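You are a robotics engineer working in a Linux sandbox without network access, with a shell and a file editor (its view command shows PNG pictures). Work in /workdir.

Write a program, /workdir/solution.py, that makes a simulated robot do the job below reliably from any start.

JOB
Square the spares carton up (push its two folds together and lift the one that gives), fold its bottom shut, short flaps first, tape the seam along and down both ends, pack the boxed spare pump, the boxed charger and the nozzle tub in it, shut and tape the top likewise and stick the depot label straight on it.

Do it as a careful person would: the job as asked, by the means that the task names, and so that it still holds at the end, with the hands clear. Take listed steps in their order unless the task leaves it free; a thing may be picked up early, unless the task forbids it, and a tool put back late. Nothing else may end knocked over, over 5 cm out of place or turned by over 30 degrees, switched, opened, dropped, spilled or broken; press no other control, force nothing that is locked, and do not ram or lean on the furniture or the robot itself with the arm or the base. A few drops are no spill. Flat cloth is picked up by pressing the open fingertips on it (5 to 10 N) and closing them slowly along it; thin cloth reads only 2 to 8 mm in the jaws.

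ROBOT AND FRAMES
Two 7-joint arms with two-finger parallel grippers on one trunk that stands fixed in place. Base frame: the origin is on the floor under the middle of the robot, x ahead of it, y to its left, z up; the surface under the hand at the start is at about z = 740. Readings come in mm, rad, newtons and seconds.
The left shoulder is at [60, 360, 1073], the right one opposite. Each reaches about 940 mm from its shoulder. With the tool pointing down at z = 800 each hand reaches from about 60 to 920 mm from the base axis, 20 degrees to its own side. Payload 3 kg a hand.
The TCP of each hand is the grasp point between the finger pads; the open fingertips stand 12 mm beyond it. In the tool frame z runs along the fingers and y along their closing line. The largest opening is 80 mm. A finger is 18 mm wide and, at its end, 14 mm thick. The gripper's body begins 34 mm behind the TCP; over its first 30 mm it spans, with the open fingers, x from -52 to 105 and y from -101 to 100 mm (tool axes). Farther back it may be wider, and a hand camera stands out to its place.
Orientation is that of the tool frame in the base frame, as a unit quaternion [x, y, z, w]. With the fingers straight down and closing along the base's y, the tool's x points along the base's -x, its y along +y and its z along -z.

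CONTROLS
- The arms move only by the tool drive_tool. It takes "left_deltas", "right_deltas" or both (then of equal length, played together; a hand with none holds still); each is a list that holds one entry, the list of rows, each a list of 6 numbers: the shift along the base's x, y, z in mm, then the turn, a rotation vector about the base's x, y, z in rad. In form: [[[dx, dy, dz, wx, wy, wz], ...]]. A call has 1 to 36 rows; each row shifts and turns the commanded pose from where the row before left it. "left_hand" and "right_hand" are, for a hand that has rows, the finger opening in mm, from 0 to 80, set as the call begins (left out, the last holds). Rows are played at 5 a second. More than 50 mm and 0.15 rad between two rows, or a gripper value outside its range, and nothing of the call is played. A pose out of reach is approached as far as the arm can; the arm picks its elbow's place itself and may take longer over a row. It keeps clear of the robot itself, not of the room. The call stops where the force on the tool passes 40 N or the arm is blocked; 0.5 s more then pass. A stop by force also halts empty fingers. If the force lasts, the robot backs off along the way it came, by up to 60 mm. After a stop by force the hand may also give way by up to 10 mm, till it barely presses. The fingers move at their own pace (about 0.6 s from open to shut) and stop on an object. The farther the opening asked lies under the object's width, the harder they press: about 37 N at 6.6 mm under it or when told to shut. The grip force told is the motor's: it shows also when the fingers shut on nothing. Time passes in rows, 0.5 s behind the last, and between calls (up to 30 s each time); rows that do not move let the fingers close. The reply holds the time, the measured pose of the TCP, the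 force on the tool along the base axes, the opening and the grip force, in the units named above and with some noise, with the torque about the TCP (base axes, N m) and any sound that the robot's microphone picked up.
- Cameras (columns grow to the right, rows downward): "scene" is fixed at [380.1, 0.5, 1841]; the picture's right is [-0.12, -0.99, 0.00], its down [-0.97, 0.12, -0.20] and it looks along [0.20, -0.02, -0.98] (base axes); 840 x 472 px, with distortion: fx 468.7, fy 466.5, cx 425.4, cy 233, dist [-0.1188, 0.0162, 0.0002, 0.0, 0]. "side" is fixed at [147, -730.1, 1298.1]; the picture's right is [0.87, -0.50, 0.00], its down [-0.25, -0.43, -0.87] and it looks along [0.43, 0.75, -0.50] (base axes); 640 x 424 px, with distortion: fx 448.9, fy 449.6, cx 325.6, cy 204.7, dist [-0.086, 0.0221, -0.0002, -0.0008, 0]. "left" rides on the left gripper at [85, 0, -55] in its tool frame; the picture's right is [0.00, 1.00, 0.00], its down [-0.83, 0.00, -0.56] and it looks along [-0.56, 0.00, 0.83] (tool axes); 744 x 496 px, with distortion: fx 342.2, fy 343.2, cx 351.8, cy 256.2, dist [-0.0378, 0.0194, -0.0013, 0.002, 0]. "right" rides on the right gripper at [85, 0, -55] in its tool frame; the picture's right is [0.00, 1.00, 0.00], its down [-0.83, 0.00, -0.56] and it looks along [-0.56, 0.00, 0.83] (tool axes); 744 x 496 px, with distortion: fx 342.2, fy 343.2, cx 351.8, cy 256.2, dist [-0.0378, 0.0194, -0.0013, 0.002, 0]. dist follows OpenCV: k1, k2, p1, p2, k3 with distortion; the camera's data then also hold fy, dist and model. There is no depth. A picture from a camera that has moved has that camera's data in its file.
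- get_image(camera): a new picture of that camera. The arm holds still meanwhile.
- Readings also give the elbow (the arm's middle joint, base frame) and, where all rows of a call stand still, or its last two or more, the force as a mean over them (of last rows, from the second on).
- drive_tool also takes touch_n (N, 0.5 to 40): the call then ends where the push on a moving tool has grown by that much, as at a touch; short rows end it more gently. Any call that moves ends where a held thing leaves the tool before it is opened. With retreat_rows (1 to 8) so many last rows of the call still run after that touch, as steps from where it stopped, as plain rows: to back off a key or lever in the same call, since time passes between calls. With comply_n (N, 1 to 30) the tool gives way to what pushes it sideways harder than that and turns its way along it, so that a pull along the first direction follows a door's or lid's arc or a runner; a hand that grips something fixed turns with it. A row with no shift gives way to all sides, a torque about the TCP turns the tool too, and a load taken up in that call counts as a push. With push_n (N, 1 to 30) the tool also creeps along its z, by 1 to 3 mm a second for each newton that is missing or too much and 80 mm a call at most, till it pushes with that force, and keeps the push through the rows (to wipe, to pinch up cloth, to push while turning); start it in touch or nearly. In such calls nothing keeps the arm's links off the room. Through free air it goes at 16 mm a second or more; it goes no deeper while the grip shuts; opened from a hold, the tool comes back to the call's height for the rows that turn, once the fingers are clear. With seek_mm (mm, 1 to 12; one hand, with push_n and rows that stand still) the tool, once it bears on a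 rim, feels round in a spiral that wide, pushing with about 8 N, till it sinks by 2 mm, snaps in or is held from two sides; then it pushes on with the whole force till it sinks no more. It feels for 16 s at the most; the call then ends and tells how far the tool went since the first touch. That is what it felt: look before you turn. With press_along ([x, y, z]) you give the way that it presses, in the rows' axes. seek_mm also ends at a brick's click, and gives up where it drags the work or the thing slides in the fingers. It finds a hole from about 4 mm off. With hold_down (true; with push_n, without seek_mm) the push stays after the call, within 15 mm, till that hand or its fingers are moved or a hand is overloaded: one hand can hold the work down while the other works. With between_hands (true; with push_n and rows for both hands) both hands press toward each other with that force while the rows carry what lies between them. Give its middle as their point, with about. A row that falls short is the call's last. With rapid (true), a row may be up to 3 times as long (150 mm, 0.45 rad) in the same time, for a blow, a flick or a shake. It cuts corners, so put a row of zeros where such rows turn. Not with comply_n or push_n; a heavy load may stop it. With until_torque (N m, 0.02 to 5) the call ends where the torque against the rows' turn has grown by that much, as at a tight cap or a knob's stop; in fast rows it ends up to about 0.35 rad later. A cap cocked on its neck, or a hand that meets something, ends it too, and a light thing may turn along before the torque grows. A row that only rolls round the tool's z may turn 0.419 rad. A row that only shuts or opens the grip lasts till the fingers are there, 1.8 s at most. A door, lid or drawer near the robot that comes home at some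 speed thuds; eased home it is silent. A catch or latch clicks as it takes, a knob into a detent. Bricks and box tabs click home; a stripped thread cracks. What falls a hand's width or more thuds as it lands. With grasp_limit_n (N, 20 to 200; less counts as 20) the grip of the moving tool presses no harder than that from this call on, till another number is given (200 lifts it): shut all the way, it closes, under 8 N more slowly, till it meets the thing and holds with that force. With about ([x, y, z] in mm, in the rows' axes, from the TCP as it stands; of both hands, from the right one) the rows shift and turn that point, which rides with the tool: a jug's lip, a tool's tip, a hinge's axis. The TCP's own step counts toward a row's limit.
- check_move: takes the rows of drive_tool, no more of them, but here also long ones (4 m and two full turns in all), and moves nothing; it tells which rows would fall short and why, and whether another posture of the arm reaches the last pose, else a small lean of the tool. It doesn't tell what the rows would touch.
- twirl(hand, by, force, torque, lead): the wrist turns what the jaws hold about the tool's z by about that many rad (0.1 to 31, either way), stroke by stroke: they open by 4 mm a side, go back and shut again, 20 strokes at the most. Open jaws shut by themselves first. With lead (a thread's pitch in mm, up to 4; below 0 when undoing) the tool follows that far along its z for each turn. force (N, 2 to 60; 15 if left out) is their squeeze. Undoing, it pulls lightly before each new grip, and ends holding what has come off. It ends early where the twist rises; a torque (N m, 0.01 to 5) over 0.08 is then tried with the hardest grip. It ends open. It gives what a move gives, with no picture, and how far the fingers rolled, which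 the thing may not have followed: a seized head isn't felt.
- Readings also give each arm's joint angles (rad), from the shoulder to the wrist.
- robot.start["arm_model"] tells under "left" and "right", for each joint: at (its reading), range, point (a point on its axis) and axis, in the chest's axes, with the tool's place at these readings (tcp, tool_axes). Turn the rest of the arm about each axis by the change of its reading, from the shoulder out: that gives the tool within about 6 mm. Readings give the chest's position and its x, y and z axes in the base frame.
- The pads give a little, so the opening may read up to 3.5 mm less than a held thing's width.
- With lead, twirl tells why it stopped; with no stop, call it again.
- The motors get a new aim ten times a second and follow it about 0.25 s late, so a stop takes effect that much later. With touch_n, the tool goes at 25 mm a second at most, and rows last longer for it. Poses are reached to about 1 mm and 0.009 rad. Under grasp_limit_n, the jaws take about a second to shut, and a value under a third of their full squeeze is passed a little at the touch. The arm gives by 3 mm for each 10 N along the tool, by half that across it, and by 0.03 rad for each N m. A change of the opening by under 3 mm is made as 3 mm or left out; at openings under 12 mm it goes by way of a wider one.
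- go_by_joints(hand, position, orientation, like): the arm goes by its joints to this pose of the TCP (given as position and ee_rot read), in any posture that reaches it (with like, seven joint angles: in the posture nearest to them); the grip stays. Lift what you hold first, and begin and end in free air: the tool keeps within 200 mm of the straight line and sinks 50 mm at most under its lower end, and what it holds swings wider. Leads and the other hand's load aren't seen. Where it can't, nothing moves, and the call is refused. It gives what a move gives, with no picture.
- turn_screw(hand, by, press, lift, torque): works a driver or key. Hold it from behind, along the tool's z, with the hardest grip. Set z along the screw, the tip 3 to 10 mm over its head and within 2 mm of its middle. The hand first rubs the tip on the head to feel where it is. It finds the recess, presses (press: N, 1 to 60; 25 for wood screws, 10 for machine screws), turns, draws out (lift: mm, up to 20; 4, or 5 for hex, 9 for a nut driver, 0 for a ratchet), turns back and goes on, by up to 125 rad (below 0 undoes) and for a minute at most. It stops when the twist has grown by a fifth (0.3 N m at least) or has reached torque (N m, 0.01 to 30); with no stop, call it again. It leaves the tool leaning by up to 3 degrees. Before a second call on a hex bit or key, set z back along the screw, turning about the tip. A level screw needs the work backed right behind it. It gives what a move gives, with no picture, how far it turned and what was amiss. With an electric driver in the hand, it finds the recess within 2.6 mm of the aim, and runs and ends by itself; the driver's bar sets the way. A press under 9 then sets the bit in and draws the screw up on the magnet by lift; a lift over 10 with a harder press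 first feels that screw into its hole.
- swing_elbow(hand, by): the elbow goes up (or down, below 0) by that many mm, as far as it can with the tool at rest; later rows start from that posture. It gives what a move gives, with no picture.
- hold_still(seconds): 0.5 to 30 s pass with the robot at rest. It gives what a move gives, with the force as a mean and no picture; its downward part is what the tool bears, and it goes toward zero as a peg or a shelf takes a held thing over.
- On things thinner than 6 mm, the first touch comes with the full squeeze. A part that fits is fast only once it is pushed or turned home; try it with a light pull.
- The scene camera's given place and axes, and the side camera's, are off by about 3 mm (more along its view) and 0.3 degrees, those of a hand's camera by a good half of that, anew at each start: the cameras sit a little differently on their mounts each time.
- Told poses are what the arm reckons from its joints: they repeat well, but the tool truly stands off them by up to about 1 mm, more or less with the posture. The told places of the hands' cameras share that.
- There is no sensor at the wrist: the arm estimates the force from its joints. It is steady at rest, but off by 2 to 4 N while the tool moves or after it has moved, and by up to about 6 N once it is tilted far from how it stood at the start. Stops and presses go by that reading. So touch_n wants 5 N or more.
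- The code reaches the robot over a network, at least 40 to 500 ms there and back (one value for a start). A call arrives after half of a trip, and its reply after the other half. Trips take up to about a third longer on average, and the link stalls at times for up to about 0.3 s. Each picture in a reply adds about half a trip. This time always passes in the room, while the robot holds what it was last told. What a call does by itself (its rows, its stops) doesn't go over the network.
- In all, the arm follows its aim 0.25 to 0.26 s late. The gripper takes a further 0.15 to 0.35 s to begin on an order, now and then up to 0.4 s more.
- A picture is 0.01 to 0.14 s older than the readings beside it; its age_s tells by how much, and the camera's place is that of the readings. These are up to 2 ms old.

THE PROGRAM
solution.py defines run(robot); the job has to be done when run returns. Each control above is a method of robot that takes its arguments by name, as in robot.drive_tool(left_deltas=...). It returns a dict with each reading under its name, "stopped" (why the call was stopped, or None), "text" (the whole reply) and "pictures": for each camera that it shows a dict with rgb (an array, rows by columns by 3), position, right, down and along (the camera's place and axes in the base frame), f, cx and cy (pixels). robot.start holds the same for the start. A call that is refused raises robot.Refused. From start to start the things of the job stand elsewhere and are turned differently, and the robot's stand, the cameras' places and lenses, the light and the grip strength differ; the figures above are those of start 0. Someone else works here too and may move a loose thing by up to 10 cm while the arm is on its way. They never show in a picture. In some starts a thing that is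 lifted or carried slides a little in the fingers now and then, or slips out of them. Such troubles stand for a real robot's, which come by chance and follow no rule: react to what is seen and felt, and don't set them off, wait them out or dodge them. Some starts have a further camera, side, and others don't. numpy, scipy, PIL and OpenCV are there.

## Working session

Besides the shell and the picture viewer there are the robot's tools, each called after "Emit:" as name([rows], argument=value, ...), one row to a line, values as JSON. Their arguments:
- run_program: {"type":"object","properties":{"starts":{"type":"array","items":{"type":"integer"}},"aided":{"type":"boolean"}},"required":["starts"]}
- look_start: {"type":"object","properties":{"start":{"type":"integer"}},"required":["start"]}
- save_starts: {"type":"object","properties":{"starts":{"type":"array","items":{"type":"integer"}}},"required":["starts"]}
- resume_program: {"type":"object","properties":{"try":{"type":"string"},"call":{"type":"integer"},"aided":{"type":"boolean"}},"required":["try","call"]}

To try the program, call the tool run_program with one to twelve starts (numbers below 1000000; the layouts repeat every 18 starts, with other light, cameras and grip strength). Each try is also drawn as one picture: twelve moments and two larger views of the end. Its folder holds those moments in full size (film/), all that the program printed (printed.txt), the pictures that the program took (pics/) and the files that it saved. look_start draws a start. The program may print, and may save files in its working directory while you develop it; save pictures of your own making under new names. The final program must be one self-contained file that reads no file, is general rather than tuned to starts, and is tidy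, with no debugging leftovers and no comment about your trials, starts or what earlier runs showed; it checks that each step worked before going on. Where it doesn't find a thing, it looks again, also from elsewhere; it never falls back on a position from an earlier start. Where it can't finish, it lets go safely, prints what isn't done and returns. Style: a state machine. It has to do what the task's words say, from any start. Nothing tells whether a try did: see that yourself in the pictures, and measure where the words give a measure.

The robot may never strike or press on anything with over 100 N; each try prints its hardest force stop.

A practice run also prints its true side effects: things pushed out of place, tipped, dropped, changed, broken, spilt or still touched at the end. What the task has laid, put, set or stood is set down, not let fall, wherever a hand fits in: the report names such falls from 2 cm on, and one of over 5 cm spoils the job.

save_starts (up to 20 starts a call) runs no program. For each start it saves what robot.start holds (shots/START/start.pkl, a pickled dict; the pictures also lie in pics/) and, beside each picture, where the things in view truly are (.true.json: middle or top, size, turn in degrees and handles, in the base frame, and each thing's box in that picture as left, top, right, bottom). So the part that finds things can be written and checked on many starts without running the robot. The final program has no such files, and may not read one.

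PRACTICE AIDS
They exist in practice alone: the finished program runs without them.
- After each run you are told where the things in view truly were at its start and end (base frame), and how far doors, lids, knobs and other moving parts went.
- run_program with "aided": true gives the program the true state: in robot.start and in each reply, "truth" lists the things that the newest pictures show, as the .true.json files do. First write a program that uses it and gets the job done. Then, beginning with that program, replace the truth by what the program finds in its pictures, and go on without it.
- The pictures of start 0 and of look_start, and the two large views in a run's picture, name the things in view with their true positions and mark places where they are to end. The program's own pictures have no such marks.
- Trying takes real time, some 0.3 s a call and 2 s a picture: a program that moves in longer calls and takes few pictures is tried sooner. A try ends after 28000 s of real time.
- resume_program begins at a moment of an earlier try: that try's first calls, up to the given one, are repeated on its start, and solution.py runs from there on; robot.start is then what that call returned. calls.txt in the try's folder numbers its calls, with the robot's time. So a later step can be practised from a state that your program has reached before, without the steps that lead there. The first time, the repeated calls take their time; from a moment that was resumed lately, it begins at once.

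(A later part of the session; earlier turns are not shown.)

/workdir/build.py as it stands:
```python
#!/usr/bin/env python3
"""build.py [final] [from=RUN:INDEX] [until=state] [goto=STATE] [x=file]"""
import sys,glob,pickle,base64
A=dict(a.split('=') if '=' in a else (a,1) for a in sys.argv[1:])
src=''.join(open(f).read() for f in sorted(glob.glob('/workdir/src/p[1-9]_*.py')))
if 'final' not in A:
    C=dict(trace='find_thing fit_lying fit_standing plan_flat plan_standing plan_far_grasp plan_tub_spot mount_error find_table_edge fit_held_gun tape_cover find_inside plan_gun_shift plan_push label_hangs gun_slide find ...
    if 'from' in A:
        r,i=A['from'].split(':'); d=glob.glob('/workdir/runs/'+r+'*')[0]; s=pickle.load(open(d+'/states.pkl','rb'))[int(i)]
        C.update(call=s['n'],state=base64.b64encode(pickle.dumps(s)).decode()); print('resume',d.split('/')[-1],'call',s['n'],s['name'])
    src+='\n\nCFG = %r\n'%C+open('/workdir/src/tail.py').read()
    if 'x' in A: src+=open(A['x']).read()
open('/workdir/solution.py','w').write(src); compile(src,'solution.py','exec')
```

View /workdir/tmp/m.png

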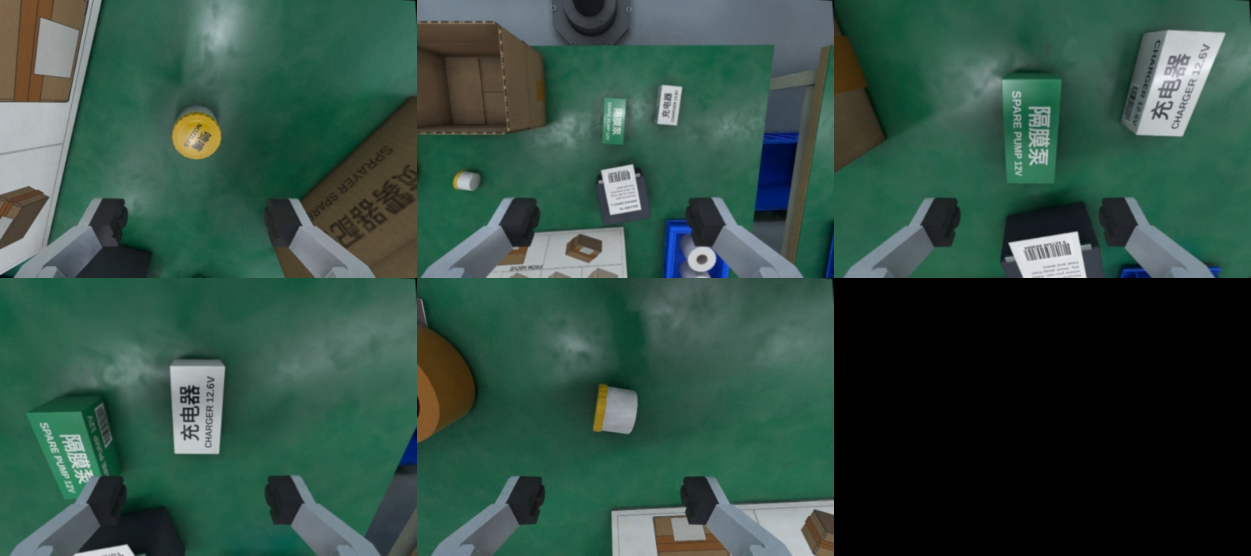

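```bash
cd /workdir && wc -l src/*.py && ./build.py && python3 mock.py 4
```

```text
   235 src/p1_geom.py
   353 src/p2_see.py
   175 src/p3_arms.py
   366 src/p4_plan.py
   873 src/p5_job.py
   108 src/tail.py
    23 src/x_a.py
   132 src/x_base.py
    13 src/x_tape.py
  2278 total
['299:0', '452:7', '402:12x', '405:4']
```

```bash
cd /workdir && cat src/p2_see.py
```

```text
# ---------------------------------------------------------------- seeing

FINGER_TINT = vec(-0.07, 0, 0.04)


def without_glare(mask):
    """The mask with each patch filled out to its convex hull."""
    mask = mask.astype(np.uint8)
    for outline in cv2.findContours(mask, cv2.RETR_EXTERNAL, cv2.CHAIN_APPROX_SIMPLE)[0]:
        hull = cv2.convexHull(outline)
        if cv2.contourArea(outline) > 0.15 * cv2.contourArea(hull):
            cv2.fillConvexPoly(mask, hull, 1)
    return mask > 0


class View:
    """One undistorted picture with its camera and its colour classes."""

    def __init__(self, picture, shift=0, cast=0):
        self.lens = np.array([[picture["f"], 0, picture["cx"]],
                              [0, picture.get("fy", picture["f"]), picture["cy"]], [0, 0, 1]])
        self.axes = np.array([picture[key] for key in ("right", "down", "along")], float)
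        self.place = vec(*picture["position"]) + shift
        raw = np.ascontiguousarray(picture["rgb"], np.float32)
        dist = vec(*picture.get("dist", [0] * 5))
        self.rgb = cv2.GaussianBlur(cv2.undistort(raw, self.lens, dist), (0, 0), 0.7)
        inside = cv2.undistort(np.ones(raw.shape[:2], np.float32), self.lens, dist) > 0.99
        self.clear = cv2.erode(inside.astype(np.uint8), np.ones((5, 5), np.uint8))
        self.log = np.log(self.rgb + 4) - np.float32(cast)
        red, green, blue = np.moveaxis(self.log, 2, 0)
        redness, yellowness, self.tone = red - green, green - blue, red - blue
        self.red = (redness > 0.45) & (yellowness < np.maximum(0.3, 0.55 * redness))
        self.yellow = without_glare((yellowness > np.maximum(0.55, 2.8 * redness))
                                    & (abs(redness - 0.12) < 0.17) & (red > np.median(green) + 0.15))
        self.green = (redness < -0.2) & (yellowness > 0.03)
        self.brown = (redness > 0.02) & (yellowness > 0.13) & (self.tone > 0.22) & ~self.red
        self.tape = self.brown & (self.tone > 0.8) & (redness > 0.22)
        self.card = self.brown & ~self.yellow & ~self.tape
        self.grey = (abs(redness) < 0.2) & (abs(yellowness) < 0.14)
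        self.white = self.grey & (red > 4.65)

    def project(self, points):
        rays = (points - self.place) @ self.axes.T
        rays[..., 2] = np.maximum(rays[..., 2], 5)
        return (rays / rays[..., 2:]) @ self.lens[:2].T

    def cover(self, solids):
        """The pixels that these convex solids, each given by its corners, cover."""
        mask = np.zeros(self.clear.shape, np.uint8)
        for corners in solids:
            if ((corners - self.place) @ self.axes[2]).max() > 5:
                hull = cv2.convexHull((self.project(corners) * 16).astype(np.int32))
                cv2.fillConvexPoly(mask, hull, 1, shift=4)
        return mask

    def hide(self, solids):
        self.clear &= 1 - self.cover(solids)

    def flatten(self, image, corner, row_step, column_step, shape):
        """Resample an image on a plane of the room."""
        plane = np.column_stack([column_step, row_step, corner - self.place])
        return cv2.warpPerspective(np.asarray(image, np.float32), self.lens @ self.axes @ plane,
                                   shape[::-1], flags=cv2.INTER_LINEAR | cv2.WARP_INVERSE_MAP)

    def plan(self, image, spot, height, cells, grain):
        """An image as seen from above: rows run along the spot's u, columns along its v."""
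        corner = spot.at(-cells * grain, -cells * grain, height)
        return self.flatten(image, corner, spot.u * grain, spot.v * grain, (2 * cells + 1,) * 2)

    def votes(self, mask):
        """1 in the mask, -1 outside it and 0 where the view is blocked."""
        return (mask * np.float32(2) - 1) * self.clear


def mount_error(view, pose, opening):
    """How far a hand's camera sits from its told place, in tool axes, by the pads' dark rims."""
    rim = [(9.2, z, 0.8, 0) for z in np.linspace(-3, 7, 12)]
    rim += [(7.2 - t, -6.9 - 0.96 * t, 0.55, -0.55) for t in np.linspace(0, 7, 12)]
    errors = cuboid(*[np.arange(-7, 7.1, 0.5)] * 3)
    light = cv2.GaussianBlur(view.log[:, :, 0], (0, 0), 2)

    def brightness(side):
        points = np.array([(9, s * (opening / 2 + y + side * dy), z + side * dz)
                           for y, z, dy, dz in rim for s in (-1, 1)])
        pixels = view.project(pose[0] + (points - errors[:, None]) @ pose[1].T)
        return cv2.remap(light, pixels.astype(np.float32), None, cv2.INTER_LINEAR).mean(axis=1)

    contrast = brightness(1) - brightness(-1)
    return errors[contrast >= contrast.max() - 0.03].mean(axis=0)


def colour_cast(view, pose, opening):
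    """How a hand's camera tints the grey fingers, as a logarithm for each colour."""
    fingers = view.cover([pose[0] + cuboid((9,), s * (opening / 2 + vec(4, 11)), (-8, 8)) @ pose[1].T
                          for s in (-1, 1)])
    return np.median((view.log - view.log[:, :, 1:2])[fingers > 0], axis=0) - FINGER_TINT


def climb(score, guess, steps):
    """The numbers near the guess for which the score peaks."""
    best = vec(*guess)
    for scale in (1, -0.4):
        simplex = np.vstack([best, best + np.diag(steps) * scale])
        best = minimize(lambda numbers: -score(*numbers), best, method="Nelder-Mead", options=dict(
            initial_simplex=simplex, xatol=0.15, fatol=10, maxfev=80 * len(guess))).x
    return [float(number) for number in best]


def tally(votes, cover):
    return cv2.mean(votes, cover)[0] * cv2.countNonZero(cover)


def fit_outline(views, masks, model, guess, steps):
    """The numbers, sought from the guess, for which the model's outline best fills the masks."""
    votes = [view.votes(mask) for view, mask in zip(views, masks)]

    def score(*numbers):
        solids = model(*numbers)
        return sum(tally(v, view.cover(solids)) for view, v in zip(views, votes))

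    return climb(score, guess, steps)


def filled(views, masks, solids):
    """The share of the solids' visible pixels, over all views, that lie in the masks."""
    covers = [(view.cover(solids) & view.clear) > 0 for view in views]
    return sum(m[c].sum() for m, c in zip(masks, covers)) / (sum(c.sum() for c in covers) + 50)


def patch_mean(image, grain, length, width, a=0.0, b=0.0):
    """For each cell of a plan, the mean over a rectangle that lies (a, b) away from it."""
    size = [2 * int(side / grain / 2) + 1 for side in (width, length)]
    shift = np.float32([[1, 0, -b / grain], [0, 1, -a / grain]])
    return cv2.warpAffine(cv2.blur(image, size), shift, image.shape[1::-1])


def best_spot(rate, middle, yaws, cells, grain):
    """The spot, and its score, where the plans made by rate(spot) peak."""
    found = []
    for yaw in yaws:
        spot = replace(middle, yaw=float(yaw))
        _, score, _, (column, row) = cv2.minMaxLoc(rate(spot))
        found.append((spot.moved((row - cells) * grain, (column - cells) * grain), score))
    return max(found, key=lambda entry: entry[1])


def find_blob(views, height, patches, middle, span, yaws, grain):
    """Where some rectangles (masks, length, width, a, b) collect the most votes."""
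    cells = int(span / grain)
    votes = [[view.votes(mask) for view, mask in zip(views, patch[0])] for patch in patches]

    def rate(spot):
        plans = [sum(view.plan(v, spot, height, cells, grain) for view, v in zip(views, own))
                 for own in votes]
        return sum(patch_mean(plan.clip(-1, 1), grain, *patch[1:])
                   for plan, patch in zip(plans, patches)) / len(patches)

    return best_spot(rate, middle, yaws, cells, grain)


def find_table_edge(views):
    """The x of the table's near edge."""
    rows = sum(view.flatten(view.green, vec(200, -700, TABLE), 2 * AHEAD, 4 * LEFTWARD, (250, 260))
               for view in views).clip(0, 1).mean(axis=1)
    return 200.0 + 2 * int(np.argmax(rows > 0.25)) if rows.max() > 0.25 else None


def fit_lying(views, spot, shear):
    """Spot and shear angle of the lying carton, or None if it is not about there."""
    masks = [view.card for view in views]
    x, y, yaw, shear = fit_outline(
        views, masks, lambda x, y, yaw, shear: lying_panels(Spot(x, y, yaw), abs(shear)),
        (spot.x, spot.y, spot.yaw, shear), (8, 8, 2, 6))
    spot, shear = Spot(x, y, yaw), abs(shear)
    return (spot, shear) if filled(views, masks, lying_panels(spot, shear)) > 0.88 else None


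def find_lying(views, middle):
    spot, score = find_blob(views, 10, [([view.card for view in views], 410, 270)],
                            middle, 600, range(-150, -29, 5), 5)
    return fit_lying(views, spot.moved(-85), 2) if score > 0.4 else None


def find_gun(views, middle, span):
    """The tape gun's spot, on whichever side it rests."""
    reds = [view.red for view in views]
    heads = [view.red | view.tape | view.grey for view in views]
    handle, score = find_blob(views, 44, [(reds, 110, 18), (reds, 110, 12), (heads, 60, 80, 124)],
                              middle, span + 220, range(-120, 240, 5), 3)
    if score < 0.4:
        return None
    votes = [[view.votes(mask) for mask in (view.red, view.red | view.tape, view.grey)]
             for view in views]

    def likeness(spot):
        solids, total = gun_parts(spot, GUN_HANDLE, GUN_ROLL, GUN_PLATE), 0
        for view, own in zip(views, votes):
            grip, roll, plate = (view.cover([solid]) for solid in solids)
            if (view.place - solids[2][0]) @ gun_frame(spot)[1][:, 2] > 0:
                plate &= ~roll & ~grip
            total += sum(map(tally, own, (grip & ~roll & ~plate, roll & ~plate, plate)))
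        return total

    def fitted(roll):
        offset = gun_parts(replace(handle, roll=roll), GUN_HANDLE)[0].mean(axis=0) - handle.at()
        return Spot(*climb(lambda *place: likeness(Spot(*place, roll)),
                           (*(handle.at() - offset)[:2], handle.yaw), (6, 6, 3)), roll)

    spot = fitted(0)
    spot = Spot(*fit_outline(views, reds, lambda *place: gun_parts(Spot(*place), GUN_HANDLE, GUN_HUB),
                             (spot.x, spot.y, spot.yaw), (3, 3, 1.5)))
    if filled(views, reds, gun_parts(spot, GUN_HUB)) < 0.75:
        spot = max(map(fitted, GUN_RESTS), key=likeness)
    shares = [filled(views, masks, gun_parts(spot, part))
              for masks, part in ((reds, GUN_HANDLE), (heads, GUN_ROLL))]
    return spot if min(shares) > 0.55 else None


def gun_slide(view, pose):
    """How far the gun has slid in the fingers; held well, its handle blacks out the view's middle."""
    handle = view.red | (view.log.max(axis=2) < 3.5)
    if filled([view], [handle], [in_hand(pose, GUN_HANDLE, -80)]) < 0.85:
        return np.inf
    view.clear[handle] = 0
    view.hide([in_hand(pose, GUN_HANDLE)])
    return fit_outline([view], [view.brown], lambda slide: [in_hand(pose, GUN_ROLL, slide + 5)],
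                       (0,), (8,))[0]


def find_tub(views, middle, span):
    masks = [view.yellow for view in views]
    width, _, height = BOXES["tub"]
    spot, score = find_blob(views, height, [(masks, 40, 40)], middle, span + 60, [0], 2)
    if score < 0.2:
        return None

    def lid(x, y):
        return [Spot(x, y).to_room(drum(0, 0, width / 2, (height - 8, height)))]

    x, y = fit_outline(views, masks, lid, (spot.x, spot.y), (3, 3))
    return Spot(x, y) if filled(views, masks, lid(x, y)) > 0.55 else None


def find_printed(view, name, middle, span):
    """The printed top of the pump's or the charger's box, or the label: (spot, score)."""
    length, width, height = BOXES[name]
    light = view.log[:, :, 0]

    def outline(spot, cells, grain):
        plan = cv2.GaussianBlur(view.plan(view.log, spot, height, cells, grain), (0, 0), 1 / grain)
        seen = view.plan(view.clear, spot, height, cells, grain)
        seen = (patch_mean(seen, grain, 8, 8) > 0.99)[:, :, None]
        along, across = (slope * seen / grain for slope in np.gradient(plan, axis=(0, 1)))
        sides = [patch_mean(along, grain, 0, width - 6, s * length / 2, 0) for s in (-1, 1)]
        sides += [patch_mean(across, grain, length - 6, 0, 0, s * width / 2) for s in (-1, 1)]
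        steps = [np.linalg.norm(side, axis=2) for side in sides]
        return np.prod([step / (step + 0.04) for step in steps], axis=0) ** 0.25

    def printed(spot, cells, grain):
        plan = view.plan(light, spot, height, cells, grain)
        operation = cv2.MORPH_TOPHAT if name == "pump" else cv2.MORPH_BLACKHAT
        ink = np.minimum(cv2.morphologyEx(plan, operation, np.ones((5, 5), np.uint8)), 0.5)
        halves = [patch_mean(ink, grain, length * 0.35, width * 0.7, s * length * 0.18)
                  for s in (-1, 1)]
        ground = view.green if name == "pump" else view.white
        ground = view.plan(ground & view.clear, spot, height, cells, grain)
        margin = sum(patch_mean(ground, grain, 4, width - 6, s * (length / 2 - 4), 0)
                     + patch_mean(ground, grain, length - 6, 4, 0, s * (width / 2 - 4))
                     for s in (-1, 1)) / 4
        return np.minimum(np.minimum(*halves) / 0.08, 1) * margin * outline(spot, cells, grain)

    cells = int(span + length) // 2
    spot, score = best_spot(lambda s: printed(s, cells, 2), middle, range(-90, 90, 4), cells, 2)
    window = np.zeros((281, 281), np.float32)
    window[132:149, 132:149] = 1
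    spot, _ = best_spot(lambda s: outline(s, 140, 0.5) * window, spot,
                        spot.yaw + np.arange(-4, 4.1, 0.5), 140, 0.5)
    return spot, score


def find_thing(name, views, middle, span):
    """The spot of a named thing within a span of the middle, or None."""
    if name == "gun":
        return find_gun(views, middle, span)
    if name == "tub":
        return find_tub(views, middle, span)
    for view in views:
        spot, score = find_printed(view, name, middle, span)
        if score > {"pump": 0.52, "charger": 0.74, "label": 0.4}[name]:
            return spot
    return None


def fit_standing(views, spot, rim, flaps):
    """Spot and flap angles (short, near, far) of the standing carton, or None."""
    masks = [view.brown & ~view.yellow for view in views]

    def model(x, y, yaw, *angles):
        return standing_panels(Spot(x, y, yaw), rim, *np.clip(angles, -30, 90))

    x, y = fit_outline(views, masks, lambda *place: model(*place, spot.yaw, *flaps),
                       (spot.x, spot.y), (10, 10))
    x, y, yaw = fit_outline(views, masks, lambda *place: model(*place, *flaps),
                            (x, y, spot.yaw), (5, 5, 3))
    numbers = fit_outline(views, masks, model, (x, y, yaw, *flaps), (2, 2, 1, -12, -12, -12))
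    if filled(views, [view.brown | view.grey for view in views], model(*numbers)) < 0.75:
        return None
    return Spot(*numbers[:3]), np.clip(numbers[3:], -30, 90)


def tape_cover(views, spot, rim):
    """How much deeper than the card's the seam's colour is, stretch by stretch, ends included."""
    def stretches(bs):
        return ([cuboid((-HALF_LENGTH,), bs, (rim - 26, rim - 8))]
                + [cuboid((a, a + 46), bs, (rim + 2,)) for a in range(-115, 115, 46)]
                + [cuboid((HALF_LENGTH,), bs, (rim - 26, rim - 8))])

    def tones(view, bs):
        return vec(*[cv2.mean(view.tone, view.cover([spot.to_room(part)]))[0]
                     for part in stretches(bs)])

    left, right = (tones(view, (-10, 10)) - tones(view, (-70, -45)) for view in views)
    left[-1] = right[0] = 0
    return np.maximum(left, right)


def label_hangs(view, spot, height):
    """Whether the white label slopes down along the spot's heading from this height."""
    sheet = [spot.at(r * cos(50), b, height - r * sin(50)) for r in (40, 95) for b in (-25, 25)]
    return filled([view], [view.white], [np.array(sheet)]) > 0.45


def find_stuck_label(views, carton, height):
    """The label's spot on top of the carton, or None."""
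    length, width, _ = BOXES["label"]
    top = carton.to_room(cuboid((-HALF_LENGTH, HALF_LENGTH), (-HALF_WIDTH, HALF_WIDTH), (height,)))
    masks = [view.grey & (view.cover([top]) > 0) for view in views]
    spot, score = find_blob(views, height, [(masks, length, width)], carton, 180,
                            carton.yaw + np.arange(-30, 31, 1.5), 2)
    return spot if score > 0.6 else None


def find_inside(view, name, carton):
    """An item's spot in the open carton, or None."""
    length, width, height = BOXES[name]
    within = view.cover([carton.to_room(cuboid((-118, 118), (-83, 83), (height + 7,)))]) > 0
    pale = view.tone < 0.65 * np.percentile(view.tone[within], 60)
    mask = within & {"pump": pale, "charger": pale & ~without_glare(view.green & within),
                     "tub": view.yellow}[name]
    spot, score = find_blob([view], height + 7, [([mask], length - 4, width - 4)], carton, 170,
                            carton.yaw + np.arange(0, 180, 5), 2)
    return spot if score > 0.15 else None
```

```bash
cd /workdir && sed -n 1,440p src/p5_job.py
```

```text
# ---------------------------------------------------------------- the job

class State(Enum):
    SURVEY = auto()
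    ARRANGE = auto()
    FETCH_TUB = auto()
    SQUARE_UP = auto()
    STAND_UP = auto()
    PLACE = auto()
    FOLD = auto()
    TAKE_GUN = auto()
    TAPE = auto()
    RETURN_GUN = auto()
    RESTORE_GUN = auto()
    CHECK_TAPE = auto()
    TURN_OVER = auto()
    PACK = auto()
    REPACK = auto()
    TAKE_LABEL = auto()
    STICK_LABEL = auto()
    PRESS_LABEL = auto()
    RECOVER = auto()
    GIVE_UP = auto()
    DONE = auto()


STEPS = (("square the carton up", State.SQUARE_UP), ("fold the bottom", State.FOLD),
         ("tape the bottom", State.TAKE_GUN), ("turn the carton over", State.TURN_OVER),
         *((f"pack the {name}", State.PACK) for name in ITEMS),
         ("fold the top", State.FOLD), ("tape the top", State.TAKE_GUN),
         ("stick the label on", State.TAKE_LABEL))
ATTEMPTS = 5
OPEN_FLAPS, TENTED_FLAPS, SHUT_FLAPS = (0, 0, 0), (87, 48, 48), (90, 90, 90)
STOWAGE = {"pump": (1, 10, 24), "charger": (-1, 8, 22), "tub": (0, 0, 0)}  # end, lean, offset
LABEL_OFFSET = 43
VIEWPOINTS = ((585, -120, 510), (620, -30, 430), (510, -200, 480), (640, -90, 370))


def first(findings):
    return next(filter(None, findings), None)


def sag(a):
    """Pressed on an end wall, the gun turns in the fingers and its roller sinks by this much."""
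    return max(128 - abs(a), 0)


class Job:
    """Each state is the method of its name: it acts, checks, and returns the next state."""

    def __init__(self, robot):
        self.arms = Arms(robot)
        self.things = {}
        self.edge = None
        self.carton = None
        self.shear = 2.0
        self.rim = None
        self.flaps = OPEN_FLAPS
        self.gun_home = None
        self.taken = None
        self.to_do = list(STEPS)
        self.setbacks = Counter()

    def finish(self):
        """Tick off the step at hand."""
        del self.to_do[0]
        self.setbacks.clear()

    def after_trouble(self, state, trouble):
        print(f"Trouble in {state.name}: {trouble}")
        self.setbacks[state] += 1
        return State.RECOVER if self.setbacks[state] < ATTEMPTS else State.GIVE_UP

    # ---- looking

    def look(self):
        return [self.arms.look(hand) for hand in self.arms.free()]

    def overviews(self):
        """Pairs of views of the whole table, each from another place."""
        for x, y, height in VIEWPOINTS:
            for hand in self.arms.free():
                self.arms.travel(hand, survey_pose(x, y - 250 * SIDE[hand], height), POSTURE_DOWN)
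            yield self.look()

    def search(self, name):
        for views in self.overviews():
            spot = find_thing(name, views, self.things[name], 350)
            if spot:
                self.things[name] = spot
                return spot
        raise Trouble(f"the {name} is nowhere to be seen")

    def approach(self, name, plan, hover):
        """Hover over a thing until it is seen to lie where the planned grasp expects it."""
        for _ in range(4):
            expected = self.things[name]
            grasp = plan(expected)
            self.check_room(grasp.hand, grasp.pose)
            hover(grasp)
            spot = find_thing(name, [self.arms.look(grasp.hand)], expected, 110)
            if spot is None:
                self.raise_hand(grasp.hand)
                self.search(name)
                continue
            twist = wrap(spot.yaw - expected.yaw, 360 if name == "gun" else 180)
            self.things[name] = spot = replace(spot, yaw=expected.yaw + twist)
            slack = 25 if spot.roll % 180 else 10
            if spot.distance(expected) < slack and abs(twist) < 6 and spot.roll == expected.roll:
                return replace(grasp, pose=carried(grasp.pose, expected, spot))
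            self.raise_hand(grasp.hand)
        raise Trouble(f"the {name} is not seen well enough to be taken")

    def check_room(self, hand, pose):
        if self.rim and standing_block(self.carton, self.rim + 40).gap(arm_balls(hand, pose, 76)) < 0:
            raise Trouble("the carton stands in the way")

    def sight_lying(self):
        self.arms.move(*fold_poses(self.carton, 20, 150 + 170 * sin(self.shear)),
                       left_hand=80, right_hand=80)
        found = fit_lying(self.look(), self.carton, self.shear)
        if found is None:
            self.raise_hands()
            found = first(find_lying(views, self.carton) for views in self.overviews())
            if found:
                self.carton, self.shear = found
            raise Trouble("the carton does not lie where it did")
        self.carton, self.shear = found

    def watch_pose(self, hand):
        return end_pose(hand, self.carton, 250, self.rim + 150 + 50 * cos(self.flaps[1]))

    def sight_standing(self):
        """Measure the standing carton from both ends; gives the views."""
        for _ in range(3):
            for hand in self.arms.free():
                self.arms.travel(hand, self.watch_pose(hand), POSTURE_AT_END[hand])
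            self.arms.open_free()
            views, expected = self.look(), self.carton
            found = fit_standing(views, expected, self.rim, self.flaps)
            if found and found[0].distance(expected) < 25:
                self.carton, self.flaps = found
                return views
            found = found or first(fit_standing(views, expected, self.rim, self.flaps)
                                   for views in self.overviews())
            if found is None:
                break
            self.carton, self.flaps = found
        raise Trouble("the standing carton is not in sight")

    def check_unmoved(self, hand):
        found = fit_standing([self.arms.look(hand)], self.carton, self.rim, self.flaps)
        if found is None or norm(self.carton.to_own(found[0].at()) / (24, 12, 1)) > 1:
            raise Trouble("the carton has moved")

    def raise_hand(self, hand, over_rim=160):
        place, axes = self.arms.aim[hand]
        rise = max(TABLE + (self.rim or 100) + over_rim - place[2], 0)
        self.arms.move_one(hand, (place + UP * rise, axes))

    def raise_hands(self):
        for hand in HANDS:
            self.raise_hand(hand)

    def park(self, hand):
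        self.arms.travel(hand, survey_pose(440, -450 * SIDE[hand]), POSTURE_DOWN)

    def park_free(self):
        """Park the empty hands; one that finds no way goes after the other."""
        for hand in self.arms.free():
            with suppress(Stopped):
                self.park(hand)
        for hand in self.arms.free():
            self.park(hand)

    # ---- after a trouble

    def holds(self, name):
        return name in self.arms.held.values()

    def clear_hands(self):
        """Let go of all but the gun and the label, and take the hands off the carton and up."""
        arms, spot = self.arms, self.carton or Spot(600, -100, -90)
        for hand in HANDS:
            with suppress(Trouble):
                if arms.width(hand) > 15 and arms.held.get(hand) != "gun":
                    arms.grip(hand, min(arms.width(hand) + 20, 80))
        with suppress(Trouble):
            arms.move(*[shifted(pose, spot.u * 30 * np.sign(spot.to_own(pose[0])[0])
                                * (pose[1][2, 2] > -0.6)) for pose in map(arms.pose, HANDS)], step=8)
        for hand in HANDS:
            with suppress(Trouble):
                if arms.held.get(hand) != "gun":
                    self.raise_hand(hand)
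                    if norm(arms.pose("left")[0] - arms.pose("right")[0]) < 400:
                        arms.move_one(hand, shifted(arms.aim[hand], LEFTWARD * -120 * SIDE[hand]))

    def recover(self):
        """Get clear, see where the carton and a lost thing are, and take the job up again."""
        self.clear_hands()
        if self.holds("gun"):
            return State.RETURN_GUN
        self.park_free()
        self.arms.open_free()
        if self.rim is None:
            return State.ARRANGE if "board" in self.things else State.SURVEY
        if self.taken == "gun":
            self.search("gun")
        self.sight_standing()
        if self.holds("label"):
            return State.STICK_LABEL
        if self.taken == "label":
            return State.PRESS_LABEL
        return State.REPACK if self.taken in ITEMS else State.PLACE

    def give_up(self):
        self.clear_hands()
        if self.holds("gun"):
            with suppress(Trouble):
                self.return_gun()
        with suppress(Trouble):
            self.park_free()
        print("Not done: " + ", ".join(words for words, _ in self.to_do))
        return State.DONE

    # ---- making room

    def survey(self):
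        wanted = {"label": Spot(720, 130), "pump": Spot(600, 170), "charger": Spot(600, 200),
                  "gun": Spot(650, -520), "tub": Spot(750, -180)}
        for views in self.overviews():
            self.edge = self.edge or find_table_edge(views)
            if self.carton is None:
                self.carton, self.shear = find_lying(views, Spot(620, -150)) or (None, 2.0)
            for name in wanted.keys() - self.things.keys():
                spot = find_thing(name, views, wanted[name], 300)
                if spot:
                    self.things[name] = spot
            if self.edge and self.carton and len(self.things) == len(wanted):
                self.things["board"] = Spot(max(self.edge + 465, self.things["tub"].x + 45), -200)
                return State.ARRANGE
        raise Trouble("not all things of the job are in sight")

    def arrange(self):
        """Slide the flat carton square to the robot, to where both folds are free."""
        def press(spot, height):
            return top_pose("left", spot, -20, height), top_pose("right", spot, 255, height + 1)

        self.sight_lying()
        if self.shear > 8:
            return State.SQUARE_UP
        path = plan_flat(self.things, self.edge, self.carton)
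        self.arms.move_both([press(self.carton, 120), press(self.carton, 25)])
        self.arms.move(*press(self.carton, 4), step=5)
        self.arms.move_both([press(spot, 4) for spot in path], step=10, swing=0.03)
        self.carton = path[-1]
        self.arms.move(*press(self.carton, 120))
        self.sight_lying()
        if self.carton.distance(path[-1]) > 15 or abs(self.carton.yaw - path[-1].yaw) > 5:
            raise Trouble("the flat carton did not follow the fingers")
        return State.FETCH_TUB

    def fetch_tub(self):
        """Draw the tub nearer if it stands too far off to be lifted into the carton."""
        arms = self.arms
        early = self.rim is None
        carton = plan_standing(self.things, self.edge, LOW_RIM) if early else self.carton
        others = blocks_of(self.things, ["tub"])
        later = others + [standing_block(carton, LOW_RIM + FLAP)]
        now = others + [flat_block(self.carton)] if early else later
        if plan_grasp("tub", self.things["tub"], later).gap < 15:
            def over(pose):
                return shifted(pose, UP * 50 - pose[1][:, 2] * 70)

            def hover(grasp):
                self.park(HANDS[grasp.hand == "left"])
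                high = shifted(grasp.pose, unit(SHOULDER[grasp.hand] - grasp.pose[0]) * 200 + UP * 170)
                arms.travel(grasp.hand, high, POSTURE_FLIPPED)
                arms.move_one(grasp.hand, over(grasp.pose), 72)

            self.raise_hands()
            grasp = self.approach("tub", lambda spot: plan_far_grasp(spot, now), hover)
            hand, tub = grasp.hand, self.things["tub"]
            goal = plan_tub_spot(tub, later, now)
            if goal is None:
                raise Trouble("there is no room to stand the tub")
            arms.move_one(hand, grasp.pose, step=12)
            arms.take(hand, "tub", limit=20)
            end = shifted(grasp.pose, goal.at() - tub.at())
            arms.move_one(hand, [shifted(grasp.pose, UP * 3), shifted(end, UP * 3), end], step=12)
            self.things["tub"] = goal
            arms.grip(hand, 72)
            arms.move_one(hand, over(end), step=20)
            self.things["tub"] = find_tub([arms.look(hand)], goal, 200) or goal
            arms.move_one(hand, shifted(over(end), UP * 130 - AHEAD * 80))
            self.park(hand)
        return State.SQUARE_UP if early else State.PACK

    # ---- squaring up

    def square_up(self):
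        arranged = self.carton
        self.sight_lying()
        if self.carton.distance(arranged) > 25:
            raise Trouble("the carton has moved")
        if self.shear < 8:
            self.push_folds()
            self.sight_lying()
            if self.shear < 6:
                raise Trouble("no fold gave")
        if self.shear < 48:
            self.lift_fold()
            self.sight_lying()
        if self.shear < 48:
            raise Trouble("the carton fell flat again")
        return State.STAND_UP

    def push_folds(self):
        """Push the two folds together and raise the one that gives, until it stays ajar."""
        arms, spot = self.arms, self.carton

        def raised(shear):
            return (backstop_pose(spot, shear),
                    top_pose("right", spot, 116 + 170 * cos(shear) + 3 * sin(shear),
                             170 * sin(shear) - 3, lean=-12, corner=-9))

        arms.move_both([fold_poses(spot, 9, 120), fold_poses(spot, 9, 20)],
                       left_hand=40, right_hand=40)
        arms.move_both([fold_poses(spot, 9, 2), fold_poses(spot, -12, 2),
                        fold_poses(spot, -12, 2, lift=10)], step=4)
        arms.move_both([raised(shear) for shear in (15, 25, 35, 45, 55, 62)], step=10)
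        arms.move_both([raised(shear) for shear in (55, 45, 35, 25, 12)], step=15)
        arms.move(right=shifted(raised(12)[1], spot.u * 15))
        self.shear = 12.0

    def lift_fold(self):
        """Swing the open fold up past square, so that the carton springs back less."""
        arms, spot, start = self.arms, self.carton, self.shear
        arms.move(backstop_pose(spot, start, 9, 60), straddle_pose(spot, start, 15, 70),
                  left_hand=40, right_hand=80)
        arms.move(backstop_pose(spot, start, 9), straddle_pose(spot, start, 15, 6), step=15)
        arms.move_both([(backstop_pose(spot, shear), straddle_pose(
            spot, shear, *(vec(-5, 6) * np.interp(shear, (60, 80), (1, 0)))))
            for shear in np.linspace(start, 90, 10)], step=9)
        arms.move(right=straddle_pose(spot, 90, 0, -7), step=4)
        arms.move(left=[top_pose("left", spot, a, height)
                        for a, height in ((-185, 60), (-220, 120), (-350, 280))])
        arms.move(right=[straddle_pose(spot, shear, 0, -6) for shear in range(95, 126, 5)], step=10)
        arms.move(right=[straddle_pose(spot, shear, 0, -4 if shear > 75 else 5)
                         for shear in range(120, 54, -5)], step=15)
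        arms.move(right=[straddle_pose(spot, 55, 40, 30), straddle_pose(spot, 55, 50, 110)], step=15)
        self.shear = 58.0

    def stand_up(self):
        """Squeeze the carton square between the hands and stand it on its top flaps."""
        arms, spot = self.arms, self.carton
        goal = plan_standing(self.things, self.edge, TALL_RIM)
        for hand, pose in zip(HANDS, sheared_clamp(spot, self.shear, 80, 170)):
            arms.travel(hand, pose, (*POSTURE_AT_END[hand][:6], -0.2))
        arms.move_both([sheared_clamp(spot, self.shear, 35, 60), sheared_clamp(spot, self.shear, 20)],
                       left_hand=44, right_hand=44)
        arms.move_both([sheared_clamp(spot, shear, 1) for shear in np.linspace(self.shear, 90, 6)],
                       step=8)
        arms.move(*sheared_clamp(spot, 90, -6), step=3)
        self.check_squeeze()
        start, end = spot.moved(0, -4), goal.moved(0, 45.5)
        with arms.carrying():
            arms.move(*sheared_clamp(spot, 90, -6, 72), step=15)
            arms.move_both([clamp_poses(start.toward(end, k), 208, 90 * k - 45, HALF_LENGTH - 6, 14)
                            for k in np.linspace(0, 1, 25)])
            arms.move(*stood_clamp(goal, -6, 14), step=12)
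            arms.move(*stood_clamp(goal, -6), step=3)
        self.carton, self.rim = goal, TALL_RIM
        self.finish()
        arms.move(*stood_clamp(goal, 10), step=3)
        arms.move_both([stood_clamp(goal, 18, 40), stood_clamp(goal.moved(0, -50), 90, 200)])
        self.sight_standing()
        return State.PLACE

    def check_squeeze(self):
        squeeze = (self.arms.force("right") - self.arms.force("left")) @ self.carton.u / 2
        if squeeze < 4:
            raise Trouble("the carton is not felt between the hands")

    def place(self):
        """Shift the standing carton between the hands if the next work needs it elsewhere."""
        arms, spot, height = self.arms, self.carton, self.rim - 26
        goal = plan_standing(self.things, self.edge, self.rim, spot)
        if goal != spot:
            arms.move_both([turning_clamp(spot, height + up, 0, gap)
                            for up, gap in ((170, 80), (40, 18), (0, 12))],
                           step=15, left_hand=64, right_hand=64)
            arms.move(*turning_clamp(spot, height, 0, -7.5), step=4)
            self.check_squeeze()
            arms.move_both([turning_clamp(spot.toward(goal, k), height + 7, 0, -7.5)
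                            for k in np.linspace(0, 1, 9)], step=8)
            self.carton = goal
            arms.move_both([turning_clamp(goal, height, 0, gap) for gap in (-7.5, 8)], step=3)
            arms.move_both([turning_clamp(goal, height + up, 0, gap)
                            for up, gap in ((40, 18), (170, 80))], step=20)
            self.sight_standing()
        return State.RESTORE_GUN if self.taken == "gun" else self.to_do[0][1]

    # ---- folding

    def fold(self):
        """Fold the short flaps in and the long ones over them; they spring up to a low tent."""
        arms, spot, hinge = self.arms, self.carton, self.rim - 3

        def at_end(hand, out, height, b=0):
            return end_pose(hand, spot, out, hinge + height, b)

        def on_short(angle):
            return [at_end(hand, 122 - 32 * sin(angle) + 2 * cos(angle),
                           32 * cos(angle) + 2 * sin(angle)) for hand in HANDS]

        def across_short(a, b, height):
            return pose_with(spot.at(a, b, hinge + height),
                             frame(-UP * cos(20) - spot.v * sin(20), -spot.v), (-9, 0, 12))

        def long_edge(angle):
            return 87 - FLAP * sin(angle), 1 + FLAP * cos(angle) + 2 * sin(angle) + sin(2 * angle)

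        def on_near(angle, lift=0):
            b, height = long_edge(angle)
            return at_end("left", 102, height + lift, -b - 4)

        def on_far(angle, lift=0):
            b, height = long_edge(angle)
            return pose_with(spot.at(30, b, hinge + height + lift), frame(-UP, -spot.v), (0, 0, 12))

        all_open = bool(max(self.flaps[1:]) < 25)
        if all_open:
            arms.move(*[at_end(hand, 150, 32) for hand in HANDS], left_hand=60, right_hand=60)
            arms.move_both([on_short(angle) for angle in range(0, 106, 15)], step=5)
            arms.move(right=[at_end("right", 110, 35), at_end("right", 170, 120),
                             across_short(30, 5, 130)], right_hand=80)
            arms.move(right=across_short(20, 5, 60), step=15)
            arms.move(right=[across_short(8, 7, 35), across_short(0, 18, 2)], step=8)
        off_short = [at_end("left", 110, 15), at_end("left", 150, 40)] * all_open
```

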